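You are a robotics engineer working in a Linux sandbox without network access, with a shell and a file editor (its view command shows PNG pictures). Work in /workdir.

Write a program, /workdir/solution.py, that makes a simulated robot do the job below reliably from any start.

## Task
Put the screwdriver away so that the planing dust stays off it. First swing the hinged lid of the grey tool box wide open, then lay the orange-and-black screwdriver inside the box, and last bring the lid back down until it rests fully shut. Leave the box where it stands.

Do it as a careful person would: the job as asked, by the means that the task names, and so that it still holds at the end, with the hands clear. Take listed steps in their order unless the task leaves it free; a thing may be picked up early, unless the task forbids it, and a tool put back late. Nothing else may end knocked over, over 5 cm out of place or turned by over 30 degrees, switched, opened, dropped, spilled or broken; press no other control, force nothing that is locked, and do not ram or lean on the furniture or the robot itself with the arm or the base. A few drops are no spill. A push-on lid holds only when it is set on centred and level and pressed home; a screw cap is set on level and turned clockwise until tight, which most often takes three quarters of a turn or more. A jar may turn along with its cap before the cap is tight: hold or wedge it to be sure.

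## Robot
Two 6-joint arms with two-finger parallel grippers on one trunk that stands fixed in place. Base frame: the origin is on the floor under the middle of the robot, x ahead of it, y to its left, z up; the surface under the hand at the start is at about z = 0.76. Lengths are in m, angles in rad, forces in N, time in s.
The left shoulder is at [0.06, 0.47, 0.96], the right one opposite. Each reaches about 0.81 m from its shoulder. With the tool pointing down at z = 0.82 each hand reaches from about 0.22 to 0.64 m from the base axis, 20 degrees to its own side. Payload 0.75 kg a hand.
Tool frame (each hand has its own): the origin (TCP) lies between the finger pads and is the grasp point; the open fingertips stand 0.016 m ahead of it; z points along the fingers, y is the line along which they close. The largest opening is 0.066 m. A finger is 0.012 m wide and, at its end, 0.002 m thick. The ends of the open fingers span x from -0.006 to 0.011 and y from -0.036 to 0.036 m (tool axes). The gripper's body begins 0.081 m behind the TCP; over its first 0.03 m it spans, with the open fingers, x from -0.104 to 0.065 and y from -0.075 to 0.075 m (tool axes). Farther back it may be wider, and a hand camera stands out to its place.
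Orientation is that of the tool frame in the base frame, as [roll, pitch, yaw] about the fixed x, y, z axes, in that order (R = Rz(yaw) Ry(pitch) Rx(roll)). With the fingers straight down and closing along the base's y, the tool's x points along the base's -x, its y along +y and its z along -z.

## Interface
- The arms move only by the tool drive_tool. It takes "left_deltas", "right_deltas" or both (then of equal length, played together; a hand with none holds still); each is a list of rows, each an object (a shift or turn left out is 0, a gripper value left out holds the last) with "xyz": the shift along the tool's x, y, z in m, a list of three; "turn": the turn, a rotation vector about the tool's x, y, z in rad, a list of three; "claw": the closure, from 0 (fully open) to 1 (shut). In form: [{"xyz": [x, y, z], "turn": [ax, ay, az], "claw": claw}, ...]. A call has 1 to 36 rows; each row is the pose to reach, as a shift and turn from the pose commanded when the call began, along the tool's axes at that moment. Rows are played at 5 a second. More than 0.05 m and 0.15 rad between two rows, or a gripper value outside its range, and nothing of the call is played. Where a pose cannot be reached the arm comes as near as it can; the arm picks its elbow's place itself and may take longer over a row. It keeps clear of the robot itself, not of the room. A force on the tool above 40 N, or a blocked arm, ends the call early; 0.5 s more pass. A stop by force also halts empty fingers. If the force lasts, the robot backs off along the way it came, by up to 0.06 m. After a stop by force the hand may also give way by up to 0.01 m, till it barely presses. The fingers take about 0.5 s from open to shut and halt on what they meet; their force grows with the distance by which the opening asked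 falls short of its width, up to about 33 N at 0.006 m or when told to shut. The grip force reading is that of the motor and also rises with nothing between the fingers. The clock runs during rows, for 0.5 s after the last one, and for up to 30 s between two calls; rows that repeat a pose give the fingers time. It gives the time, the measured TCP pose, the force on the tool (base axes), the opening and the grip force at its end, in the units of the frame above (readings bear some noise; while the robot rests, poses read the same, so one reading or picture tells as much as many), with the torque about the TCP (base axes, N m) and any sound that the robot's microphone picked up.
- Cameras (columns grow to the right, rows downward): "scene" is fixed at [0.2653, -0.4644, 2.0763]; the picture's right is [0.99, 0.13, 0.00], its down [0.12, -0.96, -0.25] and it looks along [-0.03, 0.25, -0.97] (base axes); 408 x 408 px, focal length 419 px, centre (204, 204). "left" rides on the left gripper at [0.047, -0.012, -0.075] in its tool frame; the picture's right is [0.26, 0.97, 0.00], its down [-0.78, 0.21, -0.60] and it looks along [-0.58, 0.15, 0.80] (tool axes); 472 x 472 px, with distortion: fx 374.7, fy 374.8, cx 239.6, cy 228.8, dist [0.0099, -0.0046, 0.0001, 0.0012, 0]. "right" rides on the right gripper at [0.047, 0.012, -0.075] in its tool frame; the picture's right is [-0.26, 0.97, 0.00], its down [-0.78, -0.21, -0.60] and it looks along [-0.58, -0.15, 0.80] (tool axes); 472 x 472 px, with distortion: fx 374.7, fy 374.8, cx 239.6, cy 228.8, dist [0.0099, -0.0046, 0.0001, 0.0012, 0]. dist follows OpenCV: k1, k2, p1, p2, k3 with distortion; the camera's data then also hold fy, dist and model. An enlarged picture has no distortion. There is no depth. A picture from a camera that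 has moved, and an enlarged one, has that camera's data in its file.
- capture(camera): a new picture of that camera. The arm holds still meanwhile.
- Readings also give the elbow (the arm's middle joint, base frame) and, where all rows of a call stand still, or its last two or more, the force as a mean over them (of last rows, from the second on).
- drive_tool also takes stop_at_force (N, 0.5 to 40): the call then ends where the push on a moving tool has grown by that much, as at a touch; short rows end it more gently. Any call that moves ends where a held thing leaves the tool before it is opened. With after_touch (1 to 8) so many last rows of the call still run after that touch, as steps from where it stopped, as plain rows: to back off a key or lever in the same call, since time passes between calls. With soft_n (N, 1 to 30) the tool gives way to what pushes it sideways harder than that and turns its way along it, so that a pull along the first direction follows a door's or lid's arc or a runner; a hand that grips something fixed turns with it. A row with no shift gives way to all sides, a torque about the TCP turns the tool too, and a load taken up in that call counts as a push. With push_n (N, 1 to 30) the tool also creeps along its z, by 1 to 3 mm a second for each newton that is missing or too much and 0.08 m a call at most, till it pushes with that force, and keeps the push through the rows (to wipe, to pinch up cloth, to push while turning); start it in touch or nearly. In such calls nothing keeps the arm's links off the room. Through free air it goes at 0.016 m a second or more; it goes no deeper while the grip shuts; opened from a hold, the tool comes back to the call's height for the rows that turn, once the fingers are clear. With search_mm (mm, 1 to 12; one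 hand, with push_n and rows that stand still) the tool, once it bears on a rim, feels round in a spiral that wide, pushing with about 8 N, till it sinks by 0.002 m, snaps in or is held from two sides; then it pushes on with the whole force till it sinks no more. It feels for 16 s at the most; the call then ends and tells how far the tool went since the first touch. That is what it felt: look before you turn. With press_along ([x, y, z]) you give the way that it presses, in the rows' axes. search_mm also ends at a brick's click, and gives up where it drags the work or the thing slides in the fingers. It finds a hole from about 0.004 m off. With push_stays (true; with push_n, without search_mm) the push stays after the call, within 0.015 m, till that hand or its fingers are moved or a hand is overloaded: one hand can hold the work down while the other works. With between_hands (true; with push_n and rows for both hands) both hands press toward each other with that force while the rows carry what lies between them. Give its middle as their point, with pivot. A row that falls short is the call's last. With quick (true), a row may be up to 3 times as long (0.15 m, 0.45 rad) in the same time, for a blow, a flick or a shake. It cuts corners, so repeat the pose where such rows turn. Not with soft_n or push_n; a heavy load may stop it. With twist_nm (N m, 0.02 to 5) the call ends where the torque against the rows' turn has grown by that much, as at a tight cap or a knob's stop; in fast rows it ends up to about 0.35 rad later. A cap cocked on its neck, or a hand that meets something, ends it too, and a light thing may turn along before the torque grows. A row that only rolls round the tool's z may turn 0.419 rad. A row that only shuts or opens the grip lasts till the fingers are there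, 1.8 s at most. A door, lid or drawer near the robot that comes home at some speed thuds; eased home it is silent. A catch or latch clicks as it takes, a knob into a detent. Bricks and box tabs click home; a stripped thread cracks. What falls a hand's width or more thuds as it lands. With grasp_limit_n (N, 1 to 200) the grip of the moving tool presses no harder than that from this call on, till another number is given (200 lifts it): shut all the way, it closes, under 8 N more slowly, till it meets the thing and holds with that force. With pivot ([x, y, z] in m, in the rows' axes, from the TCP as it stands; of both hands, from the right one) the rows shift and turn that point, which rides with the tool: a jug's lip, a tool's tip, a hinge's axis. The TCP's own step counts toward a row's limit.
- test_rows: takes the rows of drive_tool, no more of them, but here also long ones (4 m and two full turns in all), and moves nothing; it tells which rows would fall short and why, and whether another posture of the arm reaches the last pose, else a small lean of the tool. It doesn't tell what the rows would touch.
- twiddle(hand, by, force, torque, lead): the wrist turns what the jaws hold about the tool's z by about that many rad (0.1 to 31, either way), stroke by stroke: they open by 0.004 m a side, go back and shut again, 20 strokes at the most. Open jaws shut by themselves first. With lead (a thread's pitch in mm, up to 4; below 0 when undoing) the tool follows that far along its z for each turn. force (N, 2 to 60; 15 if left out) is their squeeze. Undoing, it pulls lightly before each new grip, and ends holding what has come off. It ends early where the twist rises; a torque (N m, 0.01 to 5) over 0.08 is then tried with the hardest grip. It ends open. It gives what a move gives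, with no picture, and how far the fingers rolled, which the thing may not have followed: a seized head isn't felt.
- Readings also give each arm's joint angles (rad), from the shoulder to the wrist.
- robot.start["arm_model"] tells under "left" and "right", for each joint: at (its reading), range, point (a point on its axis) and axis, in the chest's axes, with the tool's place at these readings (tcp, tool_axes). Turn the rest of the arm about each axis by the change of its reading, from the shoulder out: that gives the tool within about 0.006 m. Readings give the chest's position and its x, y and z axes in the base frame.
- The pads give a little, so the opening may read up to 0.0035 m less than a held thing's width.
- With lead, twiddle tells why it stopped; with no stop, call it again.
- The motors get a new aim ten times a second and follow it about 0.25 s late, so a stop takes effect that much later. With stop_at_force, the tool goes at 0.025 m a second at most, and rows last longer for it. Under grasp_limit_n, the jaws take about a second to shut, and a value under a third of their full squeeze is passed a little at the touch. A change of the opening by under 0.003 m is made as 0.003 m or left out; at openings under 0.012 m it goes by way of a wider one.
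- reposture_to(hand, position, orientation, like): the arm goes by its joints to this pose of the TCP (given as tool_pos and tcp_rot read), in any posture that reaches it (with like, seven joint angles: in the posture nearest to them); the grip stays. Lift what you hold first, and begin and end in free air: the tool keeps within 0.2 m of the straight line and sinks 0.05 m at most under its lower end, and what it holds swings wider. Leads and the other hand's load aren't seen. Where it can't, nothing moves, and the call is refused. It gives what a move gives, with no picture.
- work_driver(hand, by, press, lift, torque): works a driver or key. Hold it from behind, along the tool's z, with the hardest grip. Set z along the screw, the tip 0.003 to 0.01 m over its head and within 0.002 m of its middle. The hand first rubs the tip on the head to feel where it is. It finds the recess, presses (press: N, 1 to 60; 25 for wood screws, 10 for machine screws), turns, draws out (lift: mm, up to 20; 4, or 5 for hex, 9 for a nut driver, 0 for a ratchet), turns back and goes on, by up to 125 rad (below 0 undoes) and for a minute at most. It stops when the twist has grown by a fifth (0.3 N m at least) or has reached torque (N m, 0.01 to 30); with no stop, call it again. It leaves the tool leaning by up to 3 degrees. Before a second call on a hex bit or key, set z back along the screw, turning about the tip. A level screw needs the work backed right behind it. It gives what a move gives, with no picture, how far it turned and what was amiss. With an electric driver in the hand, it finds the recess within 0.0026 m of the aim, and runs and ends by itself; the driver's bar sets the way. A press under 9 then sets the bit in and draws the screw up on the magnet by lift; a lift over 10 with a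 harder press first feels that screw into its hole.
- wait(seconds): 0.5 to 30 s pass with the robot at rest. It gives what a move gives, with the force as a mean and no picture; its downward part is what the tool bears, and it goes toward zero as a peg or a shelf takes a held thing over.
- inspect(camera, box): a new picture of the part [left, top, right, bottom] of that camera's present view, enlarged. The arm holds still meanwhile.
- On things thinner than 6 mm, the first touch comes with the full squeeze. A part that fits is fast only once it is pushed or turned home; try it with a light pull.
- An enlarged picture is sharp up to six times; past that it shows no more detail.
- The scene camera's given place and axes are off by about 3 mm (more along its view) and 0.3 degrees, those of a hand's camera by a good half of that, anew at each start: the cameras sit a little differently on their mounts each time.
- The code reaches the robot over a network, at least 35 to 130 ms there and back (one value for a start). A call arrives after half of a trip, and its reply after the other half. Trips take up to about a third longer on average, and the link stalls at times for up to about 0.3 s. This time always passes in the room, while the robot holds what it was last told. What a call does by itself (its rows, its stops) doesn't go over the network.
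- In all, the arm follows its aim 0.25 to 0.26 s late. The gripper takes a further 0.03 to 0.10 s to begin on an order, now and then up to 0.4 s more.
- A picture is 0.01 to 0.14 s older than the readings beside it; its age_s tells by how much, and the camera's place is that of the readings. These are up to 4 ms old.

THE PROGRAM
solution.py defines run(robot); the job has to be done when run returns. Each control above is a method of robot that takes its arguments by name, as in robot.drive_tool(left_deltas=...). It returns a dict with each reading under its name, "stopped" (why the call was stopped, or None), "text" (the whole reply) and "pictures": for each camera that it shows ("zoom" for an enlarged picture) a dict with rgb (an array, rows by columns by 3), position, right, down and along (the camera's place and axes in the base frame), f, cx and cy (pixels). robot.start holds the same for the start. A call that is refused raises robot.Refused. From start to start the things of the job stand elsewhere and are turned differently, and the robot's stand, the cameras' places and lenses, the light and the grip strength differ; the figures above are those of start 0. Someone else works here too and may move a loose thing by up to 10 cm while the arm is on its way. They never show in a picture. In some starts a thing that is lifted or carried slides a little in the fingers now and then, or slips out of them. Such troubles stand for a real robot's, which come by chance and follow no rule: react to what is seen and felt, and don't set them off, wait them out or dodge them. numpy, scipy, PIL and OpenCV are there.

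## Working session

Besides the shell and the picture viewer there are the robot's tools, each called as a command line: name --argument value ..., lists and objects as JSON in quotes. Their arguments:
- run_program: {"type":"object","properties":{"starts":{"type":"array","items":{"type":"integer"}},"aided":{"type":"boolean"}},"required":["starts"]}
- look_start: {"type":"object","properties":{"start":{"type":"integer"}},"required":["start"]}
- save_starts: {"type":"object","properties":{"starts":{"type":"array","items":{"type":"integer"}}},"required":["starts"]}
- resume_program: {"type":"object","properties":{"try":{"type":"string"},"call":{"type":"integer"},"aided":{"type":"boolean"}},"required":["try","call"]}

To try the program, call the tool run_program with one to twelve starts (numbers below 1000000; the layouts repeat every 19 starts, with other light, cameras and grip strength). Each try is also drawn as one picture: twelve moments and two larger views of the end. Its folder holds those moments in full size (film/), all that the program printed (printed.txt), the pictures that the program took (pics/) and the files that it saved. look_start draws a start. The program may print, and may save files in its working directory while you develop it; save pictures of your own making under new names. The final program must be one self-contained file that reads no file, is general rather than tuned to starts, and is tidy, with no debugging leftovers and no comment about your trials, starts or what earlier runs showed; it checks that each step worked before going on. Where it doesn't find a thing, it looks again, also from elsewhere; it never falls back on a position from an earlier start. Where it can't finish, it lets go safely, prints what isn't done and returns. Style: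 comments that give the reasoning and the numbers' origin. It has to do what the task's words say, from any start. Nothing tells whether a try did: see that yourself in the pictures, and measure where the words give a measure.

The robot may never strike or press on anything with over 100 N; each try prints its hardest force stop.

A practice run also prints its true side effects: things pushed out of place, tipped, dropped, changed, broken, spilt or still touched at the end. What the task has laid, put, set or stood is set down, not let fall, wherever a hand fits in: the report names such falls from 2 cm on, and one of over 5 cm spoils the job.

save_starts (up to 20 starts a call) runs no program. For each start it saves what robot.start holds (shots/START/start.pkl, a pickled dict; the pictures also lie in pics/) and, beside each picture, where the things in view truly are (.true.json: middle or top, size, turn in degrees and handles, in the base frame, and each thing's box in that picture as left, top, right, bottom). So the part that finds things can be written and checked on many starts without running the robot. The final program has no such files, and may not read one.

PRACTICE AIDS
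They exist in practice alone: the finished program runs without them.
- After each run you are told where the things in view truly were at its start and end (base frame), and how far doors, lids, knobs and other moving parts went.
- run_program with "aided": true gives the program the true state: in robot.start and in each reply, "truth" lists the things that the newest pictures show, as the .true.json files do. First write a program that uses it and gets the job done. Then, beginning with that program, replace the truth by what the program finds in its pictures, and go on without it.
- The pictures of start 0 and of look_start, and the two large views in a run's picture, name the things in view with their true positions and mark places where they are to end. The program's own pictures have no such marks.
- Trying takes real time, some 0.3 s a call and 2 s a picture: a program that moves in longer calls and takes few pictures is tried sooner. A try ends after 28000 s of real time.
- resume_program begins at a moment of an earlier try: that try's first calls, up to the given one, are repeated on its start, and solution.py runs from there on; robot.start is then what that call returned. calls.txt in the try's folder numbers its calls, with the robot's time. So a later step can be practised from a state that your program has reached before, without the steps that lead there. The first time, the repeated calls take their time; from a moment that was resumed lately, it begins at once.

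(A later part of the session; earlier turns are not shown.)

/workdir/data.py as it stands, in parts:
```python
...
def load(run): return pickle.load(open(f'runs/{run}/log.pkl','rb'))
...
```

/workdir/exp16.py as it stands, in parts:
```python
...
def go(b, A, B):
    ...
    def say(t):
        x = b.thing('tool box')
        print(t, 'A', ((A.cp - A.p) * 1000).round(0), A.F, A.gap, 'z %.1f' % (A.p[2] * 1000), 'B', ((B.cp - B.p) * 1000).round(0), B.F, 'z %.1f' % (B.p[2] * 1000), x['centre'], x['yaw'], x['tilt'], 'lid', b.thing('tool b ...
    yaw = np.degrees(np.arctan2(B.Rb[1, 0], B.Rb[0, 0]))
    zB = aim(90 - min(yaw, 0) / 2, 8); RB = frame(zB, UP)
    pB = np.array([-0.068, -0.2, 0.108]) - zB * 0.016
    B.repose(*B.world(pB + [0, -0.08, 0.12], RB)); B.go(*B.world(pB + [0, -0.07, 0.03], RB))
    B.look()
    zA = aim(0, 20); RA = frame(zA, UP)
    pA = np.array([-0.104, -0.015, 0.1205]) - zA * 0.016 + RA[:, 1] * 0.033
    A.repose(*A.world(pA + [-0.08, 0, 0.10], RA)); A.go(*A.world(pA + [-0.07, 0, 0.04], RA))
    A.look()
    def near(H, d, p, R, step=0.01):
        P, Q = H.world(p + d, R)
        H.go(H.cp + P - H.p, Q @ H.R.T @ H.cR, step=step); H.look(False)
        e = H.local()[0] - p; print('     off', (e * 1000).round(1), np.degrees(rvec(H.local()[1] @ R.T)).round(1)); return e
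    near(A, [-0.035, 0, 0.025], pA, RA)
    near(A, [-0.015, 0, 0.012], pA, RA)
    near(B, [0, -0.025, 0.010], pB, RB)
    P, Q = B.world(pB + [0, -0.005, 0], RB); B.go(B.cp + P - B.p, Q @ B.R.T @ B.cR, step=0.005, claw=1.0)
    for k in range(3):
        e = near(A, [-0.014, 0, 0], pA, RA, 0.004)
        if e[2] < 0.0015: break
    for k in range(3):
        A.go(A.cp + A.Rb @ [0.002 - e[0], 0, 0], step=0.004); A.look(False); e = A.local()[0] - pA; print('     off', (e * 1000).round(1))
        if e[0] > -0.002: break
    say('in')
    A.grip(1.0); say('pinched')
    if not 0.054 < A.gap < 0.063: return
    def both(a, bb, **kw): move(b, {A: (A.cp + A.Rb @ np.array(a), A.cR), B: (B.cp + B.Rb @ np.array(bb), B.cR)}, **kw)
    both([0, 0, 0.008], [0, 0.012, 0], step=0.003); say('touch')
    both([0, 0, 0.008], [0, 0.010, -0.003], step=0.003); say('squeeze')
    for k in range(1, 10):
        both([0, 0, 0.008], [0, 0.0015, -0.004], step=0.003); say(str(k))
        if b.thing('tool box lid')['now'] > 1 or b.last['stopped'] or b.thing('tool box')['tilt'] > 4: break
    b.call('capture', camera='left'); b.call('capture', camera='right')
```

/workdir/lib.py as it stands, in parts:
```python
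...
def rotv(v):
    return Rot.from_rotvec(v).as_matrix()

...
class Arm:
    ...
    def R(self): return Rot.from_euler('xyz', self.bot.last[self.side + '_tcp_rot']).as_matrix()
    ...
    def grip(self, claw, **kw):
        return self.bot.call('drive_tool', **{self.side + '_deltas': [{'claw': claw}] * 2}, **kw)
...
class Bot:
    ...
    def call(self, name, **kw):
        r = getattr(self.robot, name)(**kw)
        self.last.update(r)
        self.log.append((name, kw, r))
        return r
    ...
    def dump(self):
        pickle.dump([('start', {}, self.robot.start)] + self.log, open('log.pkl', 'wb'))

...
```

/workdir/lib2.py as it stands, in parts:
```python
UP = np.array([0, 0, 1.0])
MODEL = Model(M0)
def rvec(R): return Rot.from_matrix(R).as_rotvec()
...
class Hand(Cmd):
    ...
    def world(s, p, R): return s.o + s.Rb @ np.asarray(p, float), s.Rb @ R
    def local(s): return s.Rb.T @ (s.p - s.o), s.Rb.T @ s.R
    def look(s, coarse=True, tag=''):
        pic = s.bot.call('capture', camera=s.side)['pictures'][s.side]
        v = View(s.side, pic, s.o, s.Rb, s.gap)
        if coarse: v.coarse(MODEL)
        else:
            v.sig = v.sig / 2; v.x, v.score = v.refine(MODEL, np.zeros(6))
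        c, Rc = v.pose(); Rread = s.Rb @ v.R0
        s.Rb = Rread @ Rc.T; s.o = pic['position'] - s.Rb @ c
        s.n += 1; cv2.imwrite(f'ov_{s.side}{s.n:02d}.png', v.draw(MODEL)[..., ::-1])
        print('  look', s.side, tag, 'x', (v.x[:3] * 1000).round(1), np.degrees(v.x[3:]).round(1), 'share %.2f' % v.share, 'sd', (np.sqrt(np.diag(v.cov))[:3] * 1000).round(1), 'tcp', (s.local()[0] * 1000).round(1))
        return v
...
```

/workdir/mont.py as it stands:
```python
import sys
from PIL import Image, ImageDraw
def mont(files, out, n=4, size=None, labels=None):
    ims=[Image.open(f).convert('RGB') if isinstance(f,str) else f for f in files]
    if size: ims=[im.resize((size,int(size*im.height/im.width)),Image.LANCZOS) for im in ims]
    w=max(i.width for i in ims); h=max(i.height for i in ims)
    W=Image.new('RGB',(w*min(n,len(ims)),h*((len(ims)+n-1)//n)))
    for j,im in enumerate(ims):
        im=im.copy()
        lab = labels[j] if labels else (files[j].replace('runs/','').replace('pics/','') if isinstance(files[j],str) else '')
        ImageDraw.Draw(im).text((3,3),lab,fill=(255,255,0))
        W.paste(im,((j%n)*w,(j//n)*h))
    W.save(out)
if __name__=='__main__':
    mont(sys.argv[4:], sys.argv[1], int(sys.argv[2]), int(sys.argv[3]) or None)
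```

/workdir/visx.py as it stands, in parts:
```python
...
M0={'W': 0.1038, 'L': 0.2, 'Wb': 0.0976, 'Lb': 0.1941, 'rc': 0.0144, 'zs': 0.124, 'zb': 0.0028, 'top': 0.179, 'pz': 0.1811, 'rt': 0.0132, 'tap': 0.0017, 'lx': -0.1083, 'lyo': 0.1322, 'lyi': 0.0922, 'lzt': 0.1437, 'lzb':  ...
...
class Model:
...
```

run_program --starts '[8,10,0]' --aided true

```text
start 8: the program ran to its end; ended at 30 s after 28 calls; force stops 1, the hardest at 40 N; side effects: tool box is still touched; tool box lid is still touched; picture: runs/027_start8/film.png
truly, at the start (base frame, m): tool box lid middle [0.364, -0.022, 0.927], turned to -0.0 degrees (shut 0.0, open 105.0); cross screwdriver middle [0.313, -0.323, 0.775], turned -18.0 degrees; tool box middle [0.365, -0.022, 0.821], turned -87.0 degrees
truly, at the end (base frame, m): tool box lid middle [0.378, -0.01, 0.935], turned to 4.3 degrees (shut 0.0, open 105.0); cross screwdriver middle [0.313, -0.323, 0.775], turned -18.0 degrees; tool box middle [0.375, -0.011, 0.822], turned -89.0 degrees; taped cord splice middle [0.651, -0.398, 0.767], turned 138.0 degrees
truly, parts that move: tool box lid turns from 0 (shut) to 105 (open) degrees: -0 at the start, -0 to 4.5 on the way, 4.3 at the end
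  look right  x [8.4 8.4 6.8] [ 0.6 -1.1  2.9] share 0.67 sd [2.  0.8 0.7] tcp [ -59.3 -278.   147.2]
  look left  x [ 3.1  8.2 -8.3] [1.4 4.6 2.2] share 0.78 sd [1.3 0.9 1. ] tcp [-176.2   -6.2  186.3]
  look left  x [ 3.8 -1.8  1.2] [-0.2 -0.3 -0. ] share 0.72 sd [1.1 1.2 0.8] tcp [-139.7  -17.   181.6]
     off [-32.   -2.   24.6] [-0.1 -0.2 -0. ]
  look left  x [0.2 2.9 1.7] [-0.2  0.1 -0.2] share 0.70 sd [0.8 0.7 0.6] tcp [-122.   -12.5  170.9]
     off [-14.3   2.5  13.9] [-0.3 -0.1 -0.2]
  look right  x [ 2.7 -2.5  0.9] [ 0.2 -0.1  0.2] share 0.77 sd [2.  0.7 0.3] tcp [ -62.5 -244.5  122.9]
     off [  5.5 -28.6  12.7] [ 0.5 -0.5  0.1]
  look left  x [1.  0.6 0.6] [-0.2  0.2  0.2] share 0.75 sd [0.2 0.4 0.2] tcp [-120.3  -11.8  155.5]
     off [-12.6   3.2  -1.5] [ 0.7  0.3 -0.2]
  look left  x [ 0.3 -0.2  0.8] [-0.1 -0.7 -0.2] share 0.73 sd [0.2 0.3 0.1] tcp [-107.4  -12.2  154.2]
     off [ 0.4  2.8 -2.8]
in A [ 3. -3. 10.] [-2.4 15.7  2.7] 0.0659 z 923.4 B [-1.  0.  1.] [ 3.8 -1.3  5. ] z 860.9 [0.365, -0.022, 0.822] -87.0 0 lid -0.0  
pinched A [ 4. -1.  7.] [-1.2 24.   3.6] 0.0582 z 925.7 B [-1.  0.  1.] [ 2.9 -1.6  5.5] z 860.6 [0.366, -0.022, 0.822] -87.0 0 lid -0.0  
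touch A [ 2. -3. 15.] [-2.1 20.3 -0.5] 0.0582 z 925.8 B [-1.  4.  1.] [ 0.3 -9.8  5.9] z 860.8 [0.367, -0.02, 0.822] -87.0 0 lid 0.0  
squeeze A [-3. -9. 24.] [-2.6 11.9 -4.2] 0.0579 z 925.5 B [-3.  7. -2.] [ -8.8 -23.8  16.2] z 860.0 [0.372, -0.015, 0.822] -88.0 0 lid 0.0  
1 A [ -4. -10.  31.] [-1.9  5.  -8.4] 0.0579 z 925.7 B [-3.  8. -3.] [ -9.4 -23.7  19.6] z 857.7 [0.373, -0.014, 0.822] -88.0 0 lid 0.0  
2 A [ -6. -11.  39.] [ -0.8  10.9 -12.2] 0.0579 z 925.8 B [-4.  7. -3.] [ -8.4 -22.1  19.2] z 853.2 [0.374, -0.013, 0.822] -88.0 0 lid 0.1  
3 A [ -7. -12.  47.] [  0.1   8.9 -16.9] 0.0579 z 926.2 B [-3.  7. -3.] [ -9.8 -20.8  17.6] z 849.5 [0.375, -0.012, 0.822] -89.0 0 lid 0.1  
4 A [ -8. -13.  54.] [  0.8  15.9 -20.2] 0.0582 z 926.8 B [-3.  7. -3.] [ -7.8 -20.9  18.6] z 845.5 [0.376, -0.011, 0.822] -89.0 0 lid 0.3  
5 A [0. 0. 0.] [-2.2 -4.2  4. ] 0.0563 z 942.6 B [0. 0. 0.] [ 1.8 -1.   1.8] z 844.8 [0.375, -0.01, 0.822] -89.0 0 lid 4.5  stopped in row 3 (right hand): the force

start 10: the program ran to its end; ended at 30 s after 29 calls; force stops 0; side effects: tool box is still touched; tool box lid is still touched; picture: runs/027_start10/film.png
truly, at the start (base frame, m): tool box lid middle [0.393, 0.015, 0.927], turned to -0.0 degrees (shut 0.0, open 105.0); cross screwdriver middle [0.417, -0.255, 0.775], turned 172.0 degrees; tool box middle [0.394, 0.015, 0.821], turned -87.0 degrees
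truly, at the end (base frame, m): tool box lid middle [0.411, 0.032, 0.942], turned to 8.5 degrees (shut 0.0, open 105.0); cross screwdriver middle [0.417, -0.255, 0.775], turned 172.0 degrees; tool box middle [0.405, 0.032, 0.822], turned -88.0 degrees; taped cord splice middle [0.701, -0.398, 0.767], turned 138.0 degrees
truly, parts that move: tool box lid turns from 0 (shut) to 105 (open) degrees: -0 at the start, -0 to 8.5 on the way, 8.5 at the end
  look right  x [ 7.9 -8.3 -8.4] [-1.4  1.6 -5. ] share 0.83 sd [2.6 0.6 0.5] tcp [ -62.4 -295.8  132.1]
  look left  x [12.4 16.2 -4.1] [0.9 1.3 5.2] share 0.82 sd [1.1 0.6 0.9] tcp [-166.3    0.9  191. ]
  look left  x [ 1.9 -3.7 -0.1] [-0.3 -0.   0.1] share 0.80 sd [1.  1.  0.8] tcp [-141.6  -18.8  181. ]
     off [-33.8  -3.8  24. ] [0.1 0.3 0.4]
  look left  x [ 2.6 -0.1 -0.2] [-0.5  0.2 -0.7] share 0.70 sd [1.  0.6 0.6] tcp [-120.1  -14.6  168.9]
     off [-12.4   0.4  12. ] [-0.7  0.3 -0.9]
  look right  x [-3.1  1.   1.4] [-0.9 -0.   0.4] share 0.80 sd [1.6 0.6 0.2] tcp [ -72.4 -241.1  121.7]
     off [ -4.4 -25.3  11.4] [-0.9  0.2  0.3]
  look left  x [-1.4  1.2  1.4] [ 0.  -0.4  0.4] share 0.77 sd [0.2 0.3 0.1] tcp [-121.4  -11.3  156. ]
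     off [-13.7   3.7  -1. ] [ 0.4 -0.3  0.1]
  look left  x [ 0.1 -1.  -0. ] [-0.1 -0.5 -0.1] share 0.76 sd [0.2 0.4 0.1] tcp [-107.7  -12.1  155.6]
     off [ 0.   2.9 -1.4]
in A [ 2. -4.  7.] [-2.5 16.7  3.9] 0.066 z 920.1 B [2. 2. 2.] [-5.1 -2.8  6.9] z 878.1 [0.394, 0.015, 0.822] -87.0 0 lid -0.0  
pinched A [ 3. -3.  8.] [-3.6 16.5  3.1] 0.0579 z 919.1 B [2. 2. 2.] [-4.6 -1.7  6.5] z 878.1 [0.395, 0.015, 0.822] -87.0 0 lid 0.0  
touch A [ 0. -6. 16.] [-3.  17.9 -1.2] 0.0579 z 919.2 B [0. 6. 3.] [ -8.4 -15.5   7.3] z 878.5 [0.397, 0.018, 0.822] -88.0 0 lid 0.0  
squeeze A [ -4. -11.  24.] [-2.4  5.8 -5.3] 0.0579 z 919.2 B [-4. 11.  0.] [-10.1 -23.8  11.8] z 878.2 [0.401, 0.023, 0.822] -88.0 0 lid 0.0  
1 A [ -5. -13.  31.] [ -1.2  12.8 -10.1] 0.0576 z 919.3 B [-5. 11. -3.] [-10.5 -24.4  18.1] z 877.9 [0.403, 0.024, 0.822] -88.0 0 lid 0.0  
2 A [ -7. -15.  39.] [ -0.4  13.5 -13.1] 0.0576 z 919.6 B [-7. 10. -4.] [ -8.2 -23.9  17.6] z 874.3 [0.404, 0.026, 0.822] -88.0 0 lid 0.1  
3 A [ -7. -16.  47.] [  0.3  14.9 -17.9] 0.0579 z 920.2 B [-7. 10. -4.] [ -8.3 -22.5  18.4] z 870.6 [0.405, 0.028, 0.822] -88.0 0 lid 0.1  
4 A [ -8. -16.  54.] [  1.1  13.2 -23.4] 0.0579 z 921.1 B [-7. 10. -4.] [ -9.  -24.1  17.8] z 866.9 [0.405, 0.029, 0.822] -89.0 0 lid 0.2  
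5 A [ -9. -16.  60.] [  1.2   9.6 -24.2] 0.0579 z 922.7 B [-7. 10. -3.] [-10.7 -21.9  18.3] z 862.2 [0.406, 0.03, 0.823] -89.0 1 lid 0.2  
6 A [-10. -14.  40.] [  1.1   7.8 -11.6] 0.0552 z 950.5 B [-7. 10. -3.] [ -6.2 -22.1  15.7] z 857.3 [0.405, 0.032, 0.822] -88.0 0 lid 8.2

start 0: the program ran to its end; ended at 27 s after 26 calls; force stops 0; side effects: tool box is still touched; tool box lid is still touched; picture: runs/027_start0/film.png
truly, at the start (base frame, m): tool box lid middle [0.334, 0.026, 0.927], turned to -0.0 degrees (shut 0.0, open 105.0); cross screwdriver middle [0.409, -0.5, 0.775], turned -123.0 degrees; tool box middle [0.335, 0.026, 0.821], turned -100.0 degrees
truly, at the end (base frame, m): tool box lid middle [0.352, 0.036, 0.935], turned to 4.2 degrees (shut 0.0, open 105.0); cross screwdriver middle [0.409, -0.5, 0.775], turned -123.0 degrees; tool box middle [0.35, 0.036, 0.822], turned -102.0 degrees
truly, parts that move: tool box lid turns from 0 (shut) to 105 (open) degrees: -0 at the start, -0 to 4.2 on the way, 4.2 at the end
  look right  x [5.3 0.9 1. ] [ 1.2  5.1 -0.3] share 0.76 sd [0.7 0.7 0.5] tcp [ -63.8 -286.4  139. ]
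  look left  x [-6.3 -8.9  6.8] [-0.2 -2.3 -0.3] share 0.79 sd [1.6 0.6 1.2] tcp [-185.5  -24.7  202.4]
  look left  x [ 1.3  1.9 -2.5] [-0.   0.5 -0.5] share 0.75 sd [0.9 0.6 0.7] tcp [-141.7  -12.2  178.9]
     off [-33.9   2.8  21.9] [ 0.   0.6 -0.6]
  look left  x [-0.4  1.1 -1.6] [-0.2 -0.4 -0.2] share 0.71 sd [1.  0.7 0.5] tcp [-124.3   -9.7  164. ]
     off [-16.5   5.3   7. ] [ 0.4 -0.4 -0. ]
  look right  x [-3.4 -1.  -0.7] [-0.8 -0.3 -0.6] share 0.82 sd [1.8 0.9 0.3] tcp [ -69.7 -241.9  121. ]
     off [ -3.1 -26.1  10.7] [-0.4  0.1 -0.4]
  look left  x [ 2.6 -1.6 -1.8] [-0.4 -0.1 -0.7] share 0.76 sd [0.2 0.3 0.1] tcp [-119.2  -16.5  156. ]
     off [-11.4  -1.5  -1. ] [-0.2 -0.4 -0.8]
  look left  x [ 0.5 -0.1 -0.4] [ 0.1 -0.1 -0.1] share 0.76 sd [0.2 0.3 0.1] tcp [-108.5  -17.7  154.8]
     off [-0.7 -2.7 -2.2]
in A [ 5. -3.  5.] [-2.6 14.5  3.1] 0.066 z 911.7 B [1. 2. 3.] [-1.9 -2.6  9.3] z 867.8 [0.335, 0.026, 0.822] -100.0 0 lid -0.0  
pinched A [ 5. -2.  5.] [-5.8  3.6  2.3] 0.0583 z 911.8 B [1. 1. 3.] [-1.  -2.1  8.6] z 867.8 [0.337, 0.025, 0.822] -99.0 0 lid 0.0  
touch A [ 0. -5. 13.] [-2.6  9.2 -2.7] 0.0583 z 911.9 B [0. 5. 3.] [ -5.8 -16.6   4.3] z 868.1 [0.342, 0.027, 0.822] -100.0 0 lid 0.0  
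squeeze A [ -5. -12.  21.] [-0.4  8.4 -7.1] 0.0583 z 911.9 B [-1.  7.  0.] [ -7.6 -25.6  17.9] z 867.5 [0.348, 0.033, 0.822] -101.0 0 lid 0.0  
1 A [ -6. -14.  29.] [  1.7  11.4 -13.3] 0.0583 z 912.4 B [-1.  6. -1.] [ -7.3 -20.3  16.8] z 864.6 [0.349, 0.034, 0.822] -101.0 0 lid 0.1  
2 A [ -6. -16.  36.] [  2.   13.4 -18.1] 0.0583 z 912.9 B [ 0.  5. -1.] [ -6.8 -21.7  18. ] z 860.4 [0.35, 0.036, 0.822] -102.0 0 lid 0.2  
3 A [ -5. -15.  30.] [  2.4  15.9 -12.1] 0.0568 z 926.9 B [ 1.  6. -1.] [ -7.3 -21.1  18.6] z 856.2 [0.35, 0.036, 0.822] -102.0 0 lid 4.1
```

```bash
cd /workdir
python3 - <<'E'
s=open('exp16.py').read()
s=s.replace("A.look()","A.look(); ").replace("; print('     off', (e * 1000).round(1), np.degrees(rvec(H.local()[1] @ R.T)).round(1))","").replace("; print('     off', (e * 1000).round(1))","")
s=s.replace("    if not 0.054 < A.gap < 0.063: return\n","    if not 0.054 < A.gap < 0.063: return\n    p0, R0 = A.local()\n")
s=s.replace("say(str(k))","")
s=s.replace("    b.call('capture', camera='left'); b.call('capture', camera='right')\n","""    say('pop')
    B.go(B.cp + B.Rb @ np.array([0, -0.09, 0.06]), claw=0.0); say('B off')
    H = np.array([0.106, 0, 0.124])
    def swing(deg, turn, r=0):
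        Q = rotv([0, np.radians(deg), 0]); P, R = A.world(H + Q @ (p0 - H) * (1 + r / 0.2), rotv([0, np.radians(turn), 0]) @ R0)
        A.go(A.cp + P - A.p, R @ A.R.T @ A.cR, step=0.008)
    for deg in (15, 25, 35, 45, 52, 60):
        swing(deg, deg - 5); say('swing %d' % deg)
    b.call('capture', camera='left'); b.call('capture', camera='right'); b.call('capture', camera='scene')
    A.grip(0); say('open')
    for k in range(3):
        A.go(A.cp + A.Rb @ np.array([-0.008, 0, -0.008]), step=0.005); say('lower')
    A.grip(1); say('pinch')
    for deg in (62, 70):
        swing(deg, deg - 5); say('swing %d' % deg)
    A.grip(0); say('open')
    A.go(A.cp - A.cR[:, 2] * 0.07, step=0.02); say('out')
    for k in range(3): b.call('wait', seconds=1); say('wait')
    b.call('capture', camera='left'); b.call('capture', camera='right'); b.call('capture', camera='scene')
""")
open('exp17.py','w').write(s)
s=open('lib2.py').read()
s=s.replace("        print('  look'","        if v.share < 0.5 or VERB: print('  look'").replace("MODEL = Model(M0)","MODEL = Model(M0); VERB = False")
open('lib2.py','w').write(s)
E
cat lib.py visx.py lib2.py exp17.py > solution.py
```

```text
(no output)
```

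run_program --starts '[0]' --aided true

```text
start 0: the program ran to its end; ended at 53 s after 49 calls; force stops 0; side effects: tool box lid is still touched; picture: runs/028_start0/film.png
truly, at the start (base frame, m): tool box lid middle [0.334, 0.026, 0.927], turned to -0.0 degrees (shut 0.0, open 105.0); cross screwdriver middle [0.409, -0.5, 0.775], turned -123.0 degrees; tool box middle [0.335, 0.026, 0.821], turned -100.0 degrees
truly, at the end (base frame, m): tool box lid middle [0.428, 0.022, 0.997], turned to 56.3 degrees (shut 0.0, open 105.0); cross screwdriver middle [0.409, -0.5, 0.775], turned -123.0 degrees; tool box middle [0.347, 0.034, 0.822], turned -98.0 degrees
truly, parts that move: tool box lid turns from 0 (shut) to 105 (open) degrees: -0 at the start, -0 to 56.4 on the way, 56.3 at the end
4.6  
swing 52 A [ 12.   5. -12.] [-13.6  14.7   4.3] 0.0557 z 1076.3 B [ 1. -1.  3.] [  2.7   2.5 -12.3] z 912.7 [0.347, 0.033, 0.822] -98.0 0 lid 51.2  
  !! ['left hand out of reach, approached as far as the arm can: row 4 (row 4: the arm is stretched; short by 0.003 m and 0.017 rad)']
swing 60 A [0. 0. 0.] [-15.1   9.8  11.4] 0.0572 z 1087.1 B [ 1. -0.  3.] [  2.8   1.2 -10.8] z 912.7 [0.349, 0.032, 0.822] -98.0 0 lid 55.9  
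open A [-13.  -5.  24.] [  2.2 -11.6  15.8] 0.066 z 1062.9 B [ 1. -0.  3.] [  1.6   1.3 -10.2] z 912.7 [0.349, 0.032, 0.822] -98.0 0 lid 56.1  
lower A [-17.  -5.  19.] [ 10.2 -21.6  22.1] 0.0661 z 1060.1 B [ 1. -0.  3.] [ 2.   0.6 -9.3] z 912.7 [0.349, 0.032, 0.822] -98.0 0 lid 54.9  
lower A [-19.  -5.  15.] [ 12.3 -24.1  24.9] 0.0661 z 1057.2 B [ 1. -0.  3.] [ 2.7  0.7 -9.6] z 912.7 [0.349, 0.032, 0.822] -98.0 0 lid 53.1  
lower A [-22.  -5.   9.] [ 13.5 -23.7  25. ] 0.0662 z 1054.7 B [ 1. -0.  3.] [  2.4   0.2 -10.5] z 912.7 [0.349, 0.032, 0.822] -98.0 0 lid 51.4  
pinch A [-21.  -5.   9.] [-2.2  4.2  5.3] 0.0661 z 1054.6 B [ 1. -0.  3.] [ 1.4  2.1 -9.3] z 912.8 [0.349, 0.032, 0.822] -98.0 0 lid 51.3  
  !! ['left hand out of reach, approached as far as the arm can: row 4 (row 4: the arm is stretched; short by 0.007 m and 0.017 rad)']
swing 62 A [0. 0. 0.] [-5.6 10.7  0.1] 0.066 z 1063.7 B [ 1. -0.  3.] [ 1.5  1.5 -8. ] z 912.8 [0.348, 0.033, 0.822] -98.0 0 lid 56.0  
  !! ['left hand out of reach, approached as far as the arm can: row 1 (row 1: the arm is stretched; short by 0.006 m and 0.017 rad)']
swing 70 A [0. 0. 0.] [-4.2  9.4  0.6] 0.066 z 1063.8 B [ 1. -0.  3.] [ 1.9  0.7 -9. ] z 912.8 [0.348, 0.033, 0.822] -98.0 0 lid 56.0  
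open A [ 0. -1. -0.] [-4.   6.2  2.1] 0.0662 z 1064.3 B [ 1. -0.  3.] [ 1.1  1.4 -9.2] z 912.8 [0.347, 0.034, 0.822] -98.0 0 lid 56.2  
  !! ['left hand out of reach, approached as far as the arm can: row 1 (row 1: the arm is stretched; short by 0.015 m and 0.0 rad)']
out A [0. 0. 0.] [-0.1  0.3  4.1] 0.0662 z 1060.0 B [ 1. -0.  3.] [ 1.1  0.9 -8.3] z 912.9 [0.347, 0.034, 0.822] -98.0 0 lid 56.4  
wait A [-0.  1. -5.] [ 0.2 -1.1  5.9] 0.0662 z 1064.6 B [ 1. -0.  3.] [ 0.5  1.5 -8.3] z 912.9 [0.347, 0.034, 0.822] -98.0 0 lid 56.4  
wait A [-0.  1. -4.] [ 0.3 -1.4  5.6] 0.0662 z 1064.5 B [ 1. -0.  3.] [ 0.4  0.8 -7.5] z 913.0 [0.347, 0.034, 0.822] -98.0 0 lid 56.3  
wait A [-0.  1. -4.] [ 1.  -1.4  6.4] 0.0662 z 1064.5 B [ 1. -0.  3.] [ 1.9  0.7 -8.6] z 913.0 [0.347, 0.034, 0.822] -98.0 0 lid 56.3
```

```bash
cd /workdir && cut -c1-220 runs/028_start0/printed.txt | head -10; ls runs/028_start0/pics/*.png | tail -6; python3 mont.py view/a.png 3 470 $(ls runs/028_start0/pics/*.png | tail -6 | head -3) runs/028_start0/film/{06,08,11}*
```

```text
in A [ 6. -3.  6.] [-3.2 14.4  2.9] 0.066 z 912.4 B [1. 1. 3.] [-2.1 -2.7  9.4] z 867.2 [0.335, 0.026, 0.822] -100.0 0 lid -0.0  
pinched A [ 5. -3.  6.] [-4.3  8.6  1.6] 0.0582 z 912.1 B [1. 1. 3.] [-1.6 -2.6  9.1] z 867.3 [0.336, 0.025, 0.822] -99.0 0 lid 0.0  
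touch A [ 1. -6. 14.] [-3.6 14.7 -2.9] 0.0581 z 912.2 B [1. 4. 3.] [ -5.5 -13.7   4.2] z 867.6 [0.341, 0.027, 0.822] -100.0 0 lid 0.0  
squeeze A [ -5. -13.  22.] [ 0.4  9.  -8.2] 0.0582 z 912.1 B [-1.  6.  0.] [ -7.2 -25.1  17.4] z 867.0 [0.349, 0.032, 0.822] -101.0 0 lid 0.0  
pop A [ -5. -15.  31.] [  1.5  17.  -12.5] 0.0565 z 927.4 B [ 1.  6. -0.] [ -7.3 -20.2  17.6] z 855.6 [0.35, 0.036, 0.822] -102.0 0 lid 4.3  
B off A [-1. -8. 25.] [  0.1   5.5 -10.3] 0.0554 z 933.2 B [-0. -2.  4.] [  5.8   2.9 -12.7] z 912.2 [0.346, 0.031, 0.822] -101.0 0 lid 5.9  
swing 15 A [-0. -4. 24.] [-1.4  5.2 -8.2] 0.0554 z 966.9 B [ 0. -1.  3.] [  4.8   3.5 -13.7] z 912.8 [0.345, 0.023, 0.822] -100.0 0 lid 14.9  
swing 25 A [ 3.  2. 20.] [-0.3 -2.3 -7.8] 0.0554 z 1002.4 B [ 0. -1.  3.] [  5.3   2.7 -13.2] z 912.7 [0.344, 0.023, 0.822] -100.0 0 lid 25.0  
swing 35 A [ 4.  2. 10.] [-4.4 16.3 -7.4] 0.0553 z 1037.0 B [ 0. -1.  3.] [  3.4   2.3 -12.2] z 912.7 [0.345, 0.033, 0.822] -99.0 0 lid 35.9  
swing 45 A [ 9.  3. -0.] [-9.3 15.  -2.5] 0.0553 z 1060.8 B [ 0. -1.  3.] [  3.7   2.1 -12.1] z 912.7 [0.346, 0.033, 0.822] -99.0 0 lid 44.6  
runs/028_start0/pics/038_left.png
runs/028_start0/pics/039_right.png
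runs/028_start0/pics/040_scene.png
runs/028_start0/pics/055_left.png
runs/028_start0/pics/056_right.png
runs/028_start0/pics/057_scene.png
```

View /workdir/view/a.png

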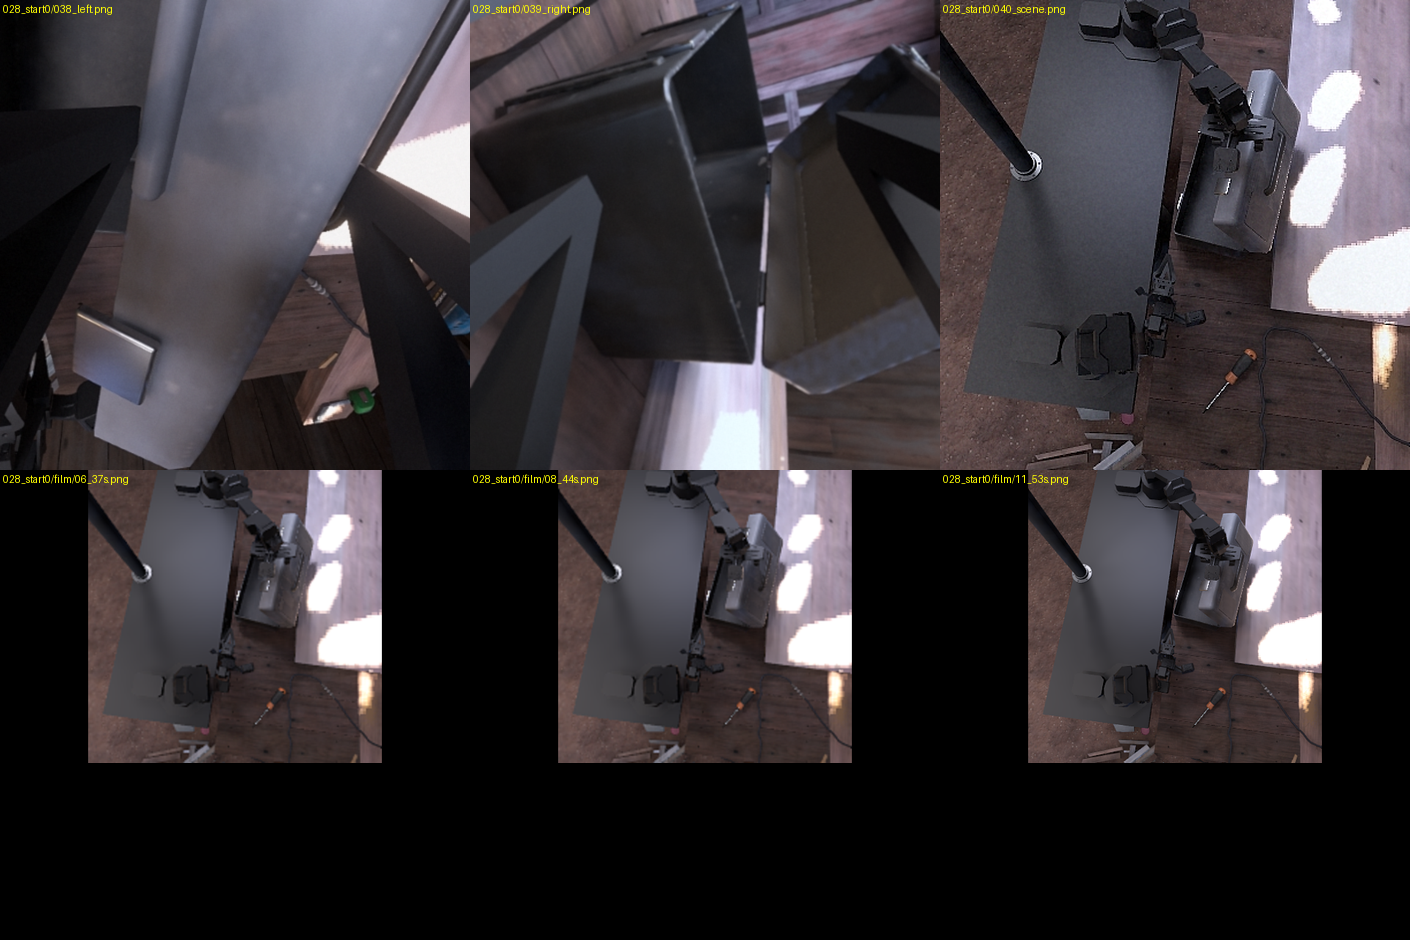

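```bash
cd /workdir
python3 - <<'E'
import pickle,json,glob,numpy as np
exec(open('lib.py').read())
UP=np.array([0,0,1.])
def aim(yaw, pitch):
    y, p = np.radians([yaw, pitch]); return np.array([np.cos(y) * np.cos(p), np.sin(y) * np.cos(p), -np.sin(p)])
out=[]
for k in range(19):
    d=glob.glob(f'runs/00[89]_start{k}')[0]; L=pickle.load(open(d+'/log.pkl','rb'))
    T={}
    for _,_,r in L:
        for t in r.get('truth') or []: T[t['name']]=t
    box=T['tool box']; a=np.radians(box['yaw']+90); u=np.array([np.cos(a),np.sin(a),0]); u*=np.sign(u[0]); o=np.array(box['centre']); o[2]=.76; Rb=np.c_[u,np.cross(UP,u),UP]
    SL,SR=np.array([.06,.47,.96]),np.array([.06,-.47,.96])
    w=o+Rb@[0,-.12,.224]
    def A(th,pitch,yaw,y):
        p=np.array([.106,y,.124])+rotv([0,np.radians(th),0])@[-.21,0,.012]
        return np.linalg.norm(o+Rb@(p-.2*aim(yaw,pitch))-SL)
    sd=T['cross screwdriver']; h=np.array(sd['handles'][0])
    print(k,o[:2],round(np.degrees(np.arctan2(u[1],u[0]))),'place %.3f'%np.linalg.norm(w-SR),'A105 %.3f %.3f'%(A(105,10,0,.063),A(105,10,-20,.063)),'A30 %.3f'%A(30,42,0,0), 'pick %.3f'%np.linalg.norm(h+[0,0,.2]-SR), h[:2], sd['yaw'], 'z',sd['foot_top_z'][0])
    out.append((o,Rb,sd))
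pickle.dump(out,open('layouts.pkl','wb'))
E
```

```text
0 [0.335 0.026] -10 place 0.456 A105 0.486 0.452 A30 0.445 pick 0.381 [ 0.44  -0.453] -123.0 z 0.76
1 [0.333 0.064] 9 place 0.508 A105 0.450 0.401 A30 0.476 pick 0.331 [ 0.38  -0.388] -98.0 z 0.76
2 [0.364 0.057] 4 place 0.514 A105 0.474 0.430 A30 0.470 pick 0.397 [ 0.43  -0.328] -98.0 z 0.76
3 [0.379 0.034] 2 place 0.503 A105 0.500 0.458 A30 0.487 pick 0.299 [ 0.295 -0.286] -46.0 z 0.76
4 [0.355 0.154] 6 place 0.591 A105 0.400 0.364 A30 0.388 pick 0.463 [ 0.412 -0.17 ] -93.0 z 0.76
5 [0.37  0.016] -1 place 0.479 A105 0.509 0.468 A30 0.491 pick 0.343 [ 0.398 -0.526] 117.0 z 0.76
6 [ 0.403 -0.038] -1 place 0.463 A105 0.570 0.527 A30 0.547 pick 0.267 [ 0.304 -0.363] -62.0 z 0.76
7 [ 0.365 -0.048] 11 place 0.448 A105 0.556 0.501 A30 0.593 pick 0.362 [ 0.4   -0.347] -123.0 z 0.76
8 [ 0.365 -0.022] 3 place 0.453 A105 0.536 0.488 A30 0.539 pick 0.258 [ 0.259 -0.306] -18.0 z 0.76
9 [0.392 0.014] -10 place 0.481 A105 0.527 0.498 A30 0.467 pick 0.292 [ 0.322 -0.342] -99.0 z 0.76
10 [0.394 0.015] 3 place 0.500 A105 0.523 0.479 A30 0.511 pick 0.463 [ 0.473 -0.262] 172.0 z 0.76
11 [0.391 0.001] 4 place 0.489 A105 0.531 0.486 A30 0.527 pick 0.370 [ 0.415 -0.368] 148.0 z 0.76
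12 [0.305 0.051] -1 place 0.469 A105 0.448 0.404 A30 0.451 pick 0.269 [ 0.239 -0.27 ] -33.0 z 0.76
13 [0.373 0.025] 0 place 0.489 A105 0.504 0.463 A30 0.487 pick 0.257 [ 0.282 -0.341] 64.0 z 0.76
14 [0.366 0.   ] 9 place 0.479 A105 0.518 0.466 A30 0.541 pick 0.343 [ 0.4   -0.424] 81.0 z 0.76
15 [0.323 0.171] 4 place 0.588 A105 0.369 0.335 A30 0.362 pick 0.331 [ 0.27  -0.215] -1.0 z 0.76
16 [0.373 0.025] 0 place 0.489 A105 0.504 0.463 A30 0.487 pick 0.359 [ 0.376 -0.3  ] 152.0 z 0.76
17 [ 0.425 -0.012] -2 place 0.495 A105 0.563 0.525 A30 0.526 pick 0.487 [ 0.529 -0.341] -157.0 z 0.736
18 [0.373 0.025] 0 place 0.489 A105 0.504 0.463 A30 0.487 pick 0.355 [ 0.366 -0.291] -119.0 z 0.76
```

```bash
cd /workdir && python3 - <<'E'
import pickle,json,glob
for k in (17,):
    for d in glob.glob(f'runs/*_start{k}'):
        L=pickle.load(open(d+'/log.pkl','rb')) if glob.glob(d+'/log.pkl') else []
        print(d,[t for _,_,r in L for t in r.get('truth') or [] if 'screw' in t['name']][::50])
    print(open(f'shots/{k}/pics/000_scene.true.json').read()[:1500])
E
ls runs/009_start17/pics; python3 mont.py view/a.png 3 470 $(ls runs/009_start17/pics/*.png | tail -5)
```

```text
runs/014_start17 [{'name': 'cross screwdriver', 'centre': [0.477, -0.363, 0.768], 'size': [0.204, 0.034, 0.031], 'yaw': -157.0, 'tilt': 157, 'foot_top_z': [0.736, 0.8], 'handles': [[0.529, -0.341, 0.775]]}, {'name': 'cross screwdriver', 'centre': [0.477, -0.363, 0.768], 'size': [0.204, 0.034, 0.031], 'yaw': -157.0, 'tilt': 157, 'foot_top_z': [0.736, 0.8], 'handles': [[0.529, -0.341, 0.775]]}]
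runs/007_start17 [{'name': 'cross screwdriver', 'centre': [0.477, -0.363, 0.768], 'size': [0.204, 0.034, 0.031], 'yaw': -157.0, 'tilt': 157, 'foot_top_z': [0.736, 0.8], 'handles': [[0.529, -0.341, 0.775]]}]
runs/010_start17 [{'name': 'cross screwdriver', 'centre': [0.477, -0.363, 0.768], 'size': [0.204, 0.034, 0.031], 'yaw': -157.0, 'tilt': 157, 'foot_top_z': [0.736, 0.8], 'handles': [[0.529, -0.341, 0.775]]}, {'name': 'cross screwdriver', 'centre': [0.477, -0.363, 0.768], 'size': [0.204, 0.034, 0.031], 'yaw': -157.0, 'tilt': 157, 'foot_top_z': [0.736, 0.8], 'handles': [[0.529, -0.341, 0.775]]}]
runs/003_start17 []
runs/009_start17 [{'name': 'cross screwdriver', 'centre': [0.477, -0.363, 0.768], 'size': [0.204, 0.034, 0.031], 'yaw': -157.0, 'tilt': 157, 'foot_top_z': [0.736, 0.8], 'handles': [[0.529, -0.341, 0.775]]}]
{"time_s": 0.0, "things": [{"name": "tool box lid", "centre": [0.424, -0.012, 0.927], "handles": [[0.318, -0.009, 0.89]], "moves": "turns", "axis": [0.03, 1.0, 0.0], "pivot": [0.531, -0.015, 0.884], "now": -0.0, "shut_open": [0.0, 105.0], "box": [64, 138, 259, 337]}, {"name": "cross screwdriver", "centre": [0.477, -0.363, 0.768], "size": [0.204, 0.034, 0.031], "yaw": -157.0, "tilt": 157, "foot_top_z": [0.736, 0.8], "handles": [[0.529, -0.341, 0.775]], "box": [204, 114, 267, 140]}, {"name": "tool box", "centre": [0.425, -0.012, 0.821], "size": [0.4, 0.208, 0.123], "yaw": -92.0, "tilt": 0, "foot_top_z": [0.76, 0.883], "box": [137, 204, 257, 338]}]}
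000_left.json
000_left.png
000_right.json
000_right.png
000_scene.json
000_scene.png
004_scene.json
004_scene.png
005_zoom.json
005_zoom.png
006_zoom.json
006_zoom.png
007_zoom.json
007_zoom.png
008_zoom.json
008_zoom.png
```

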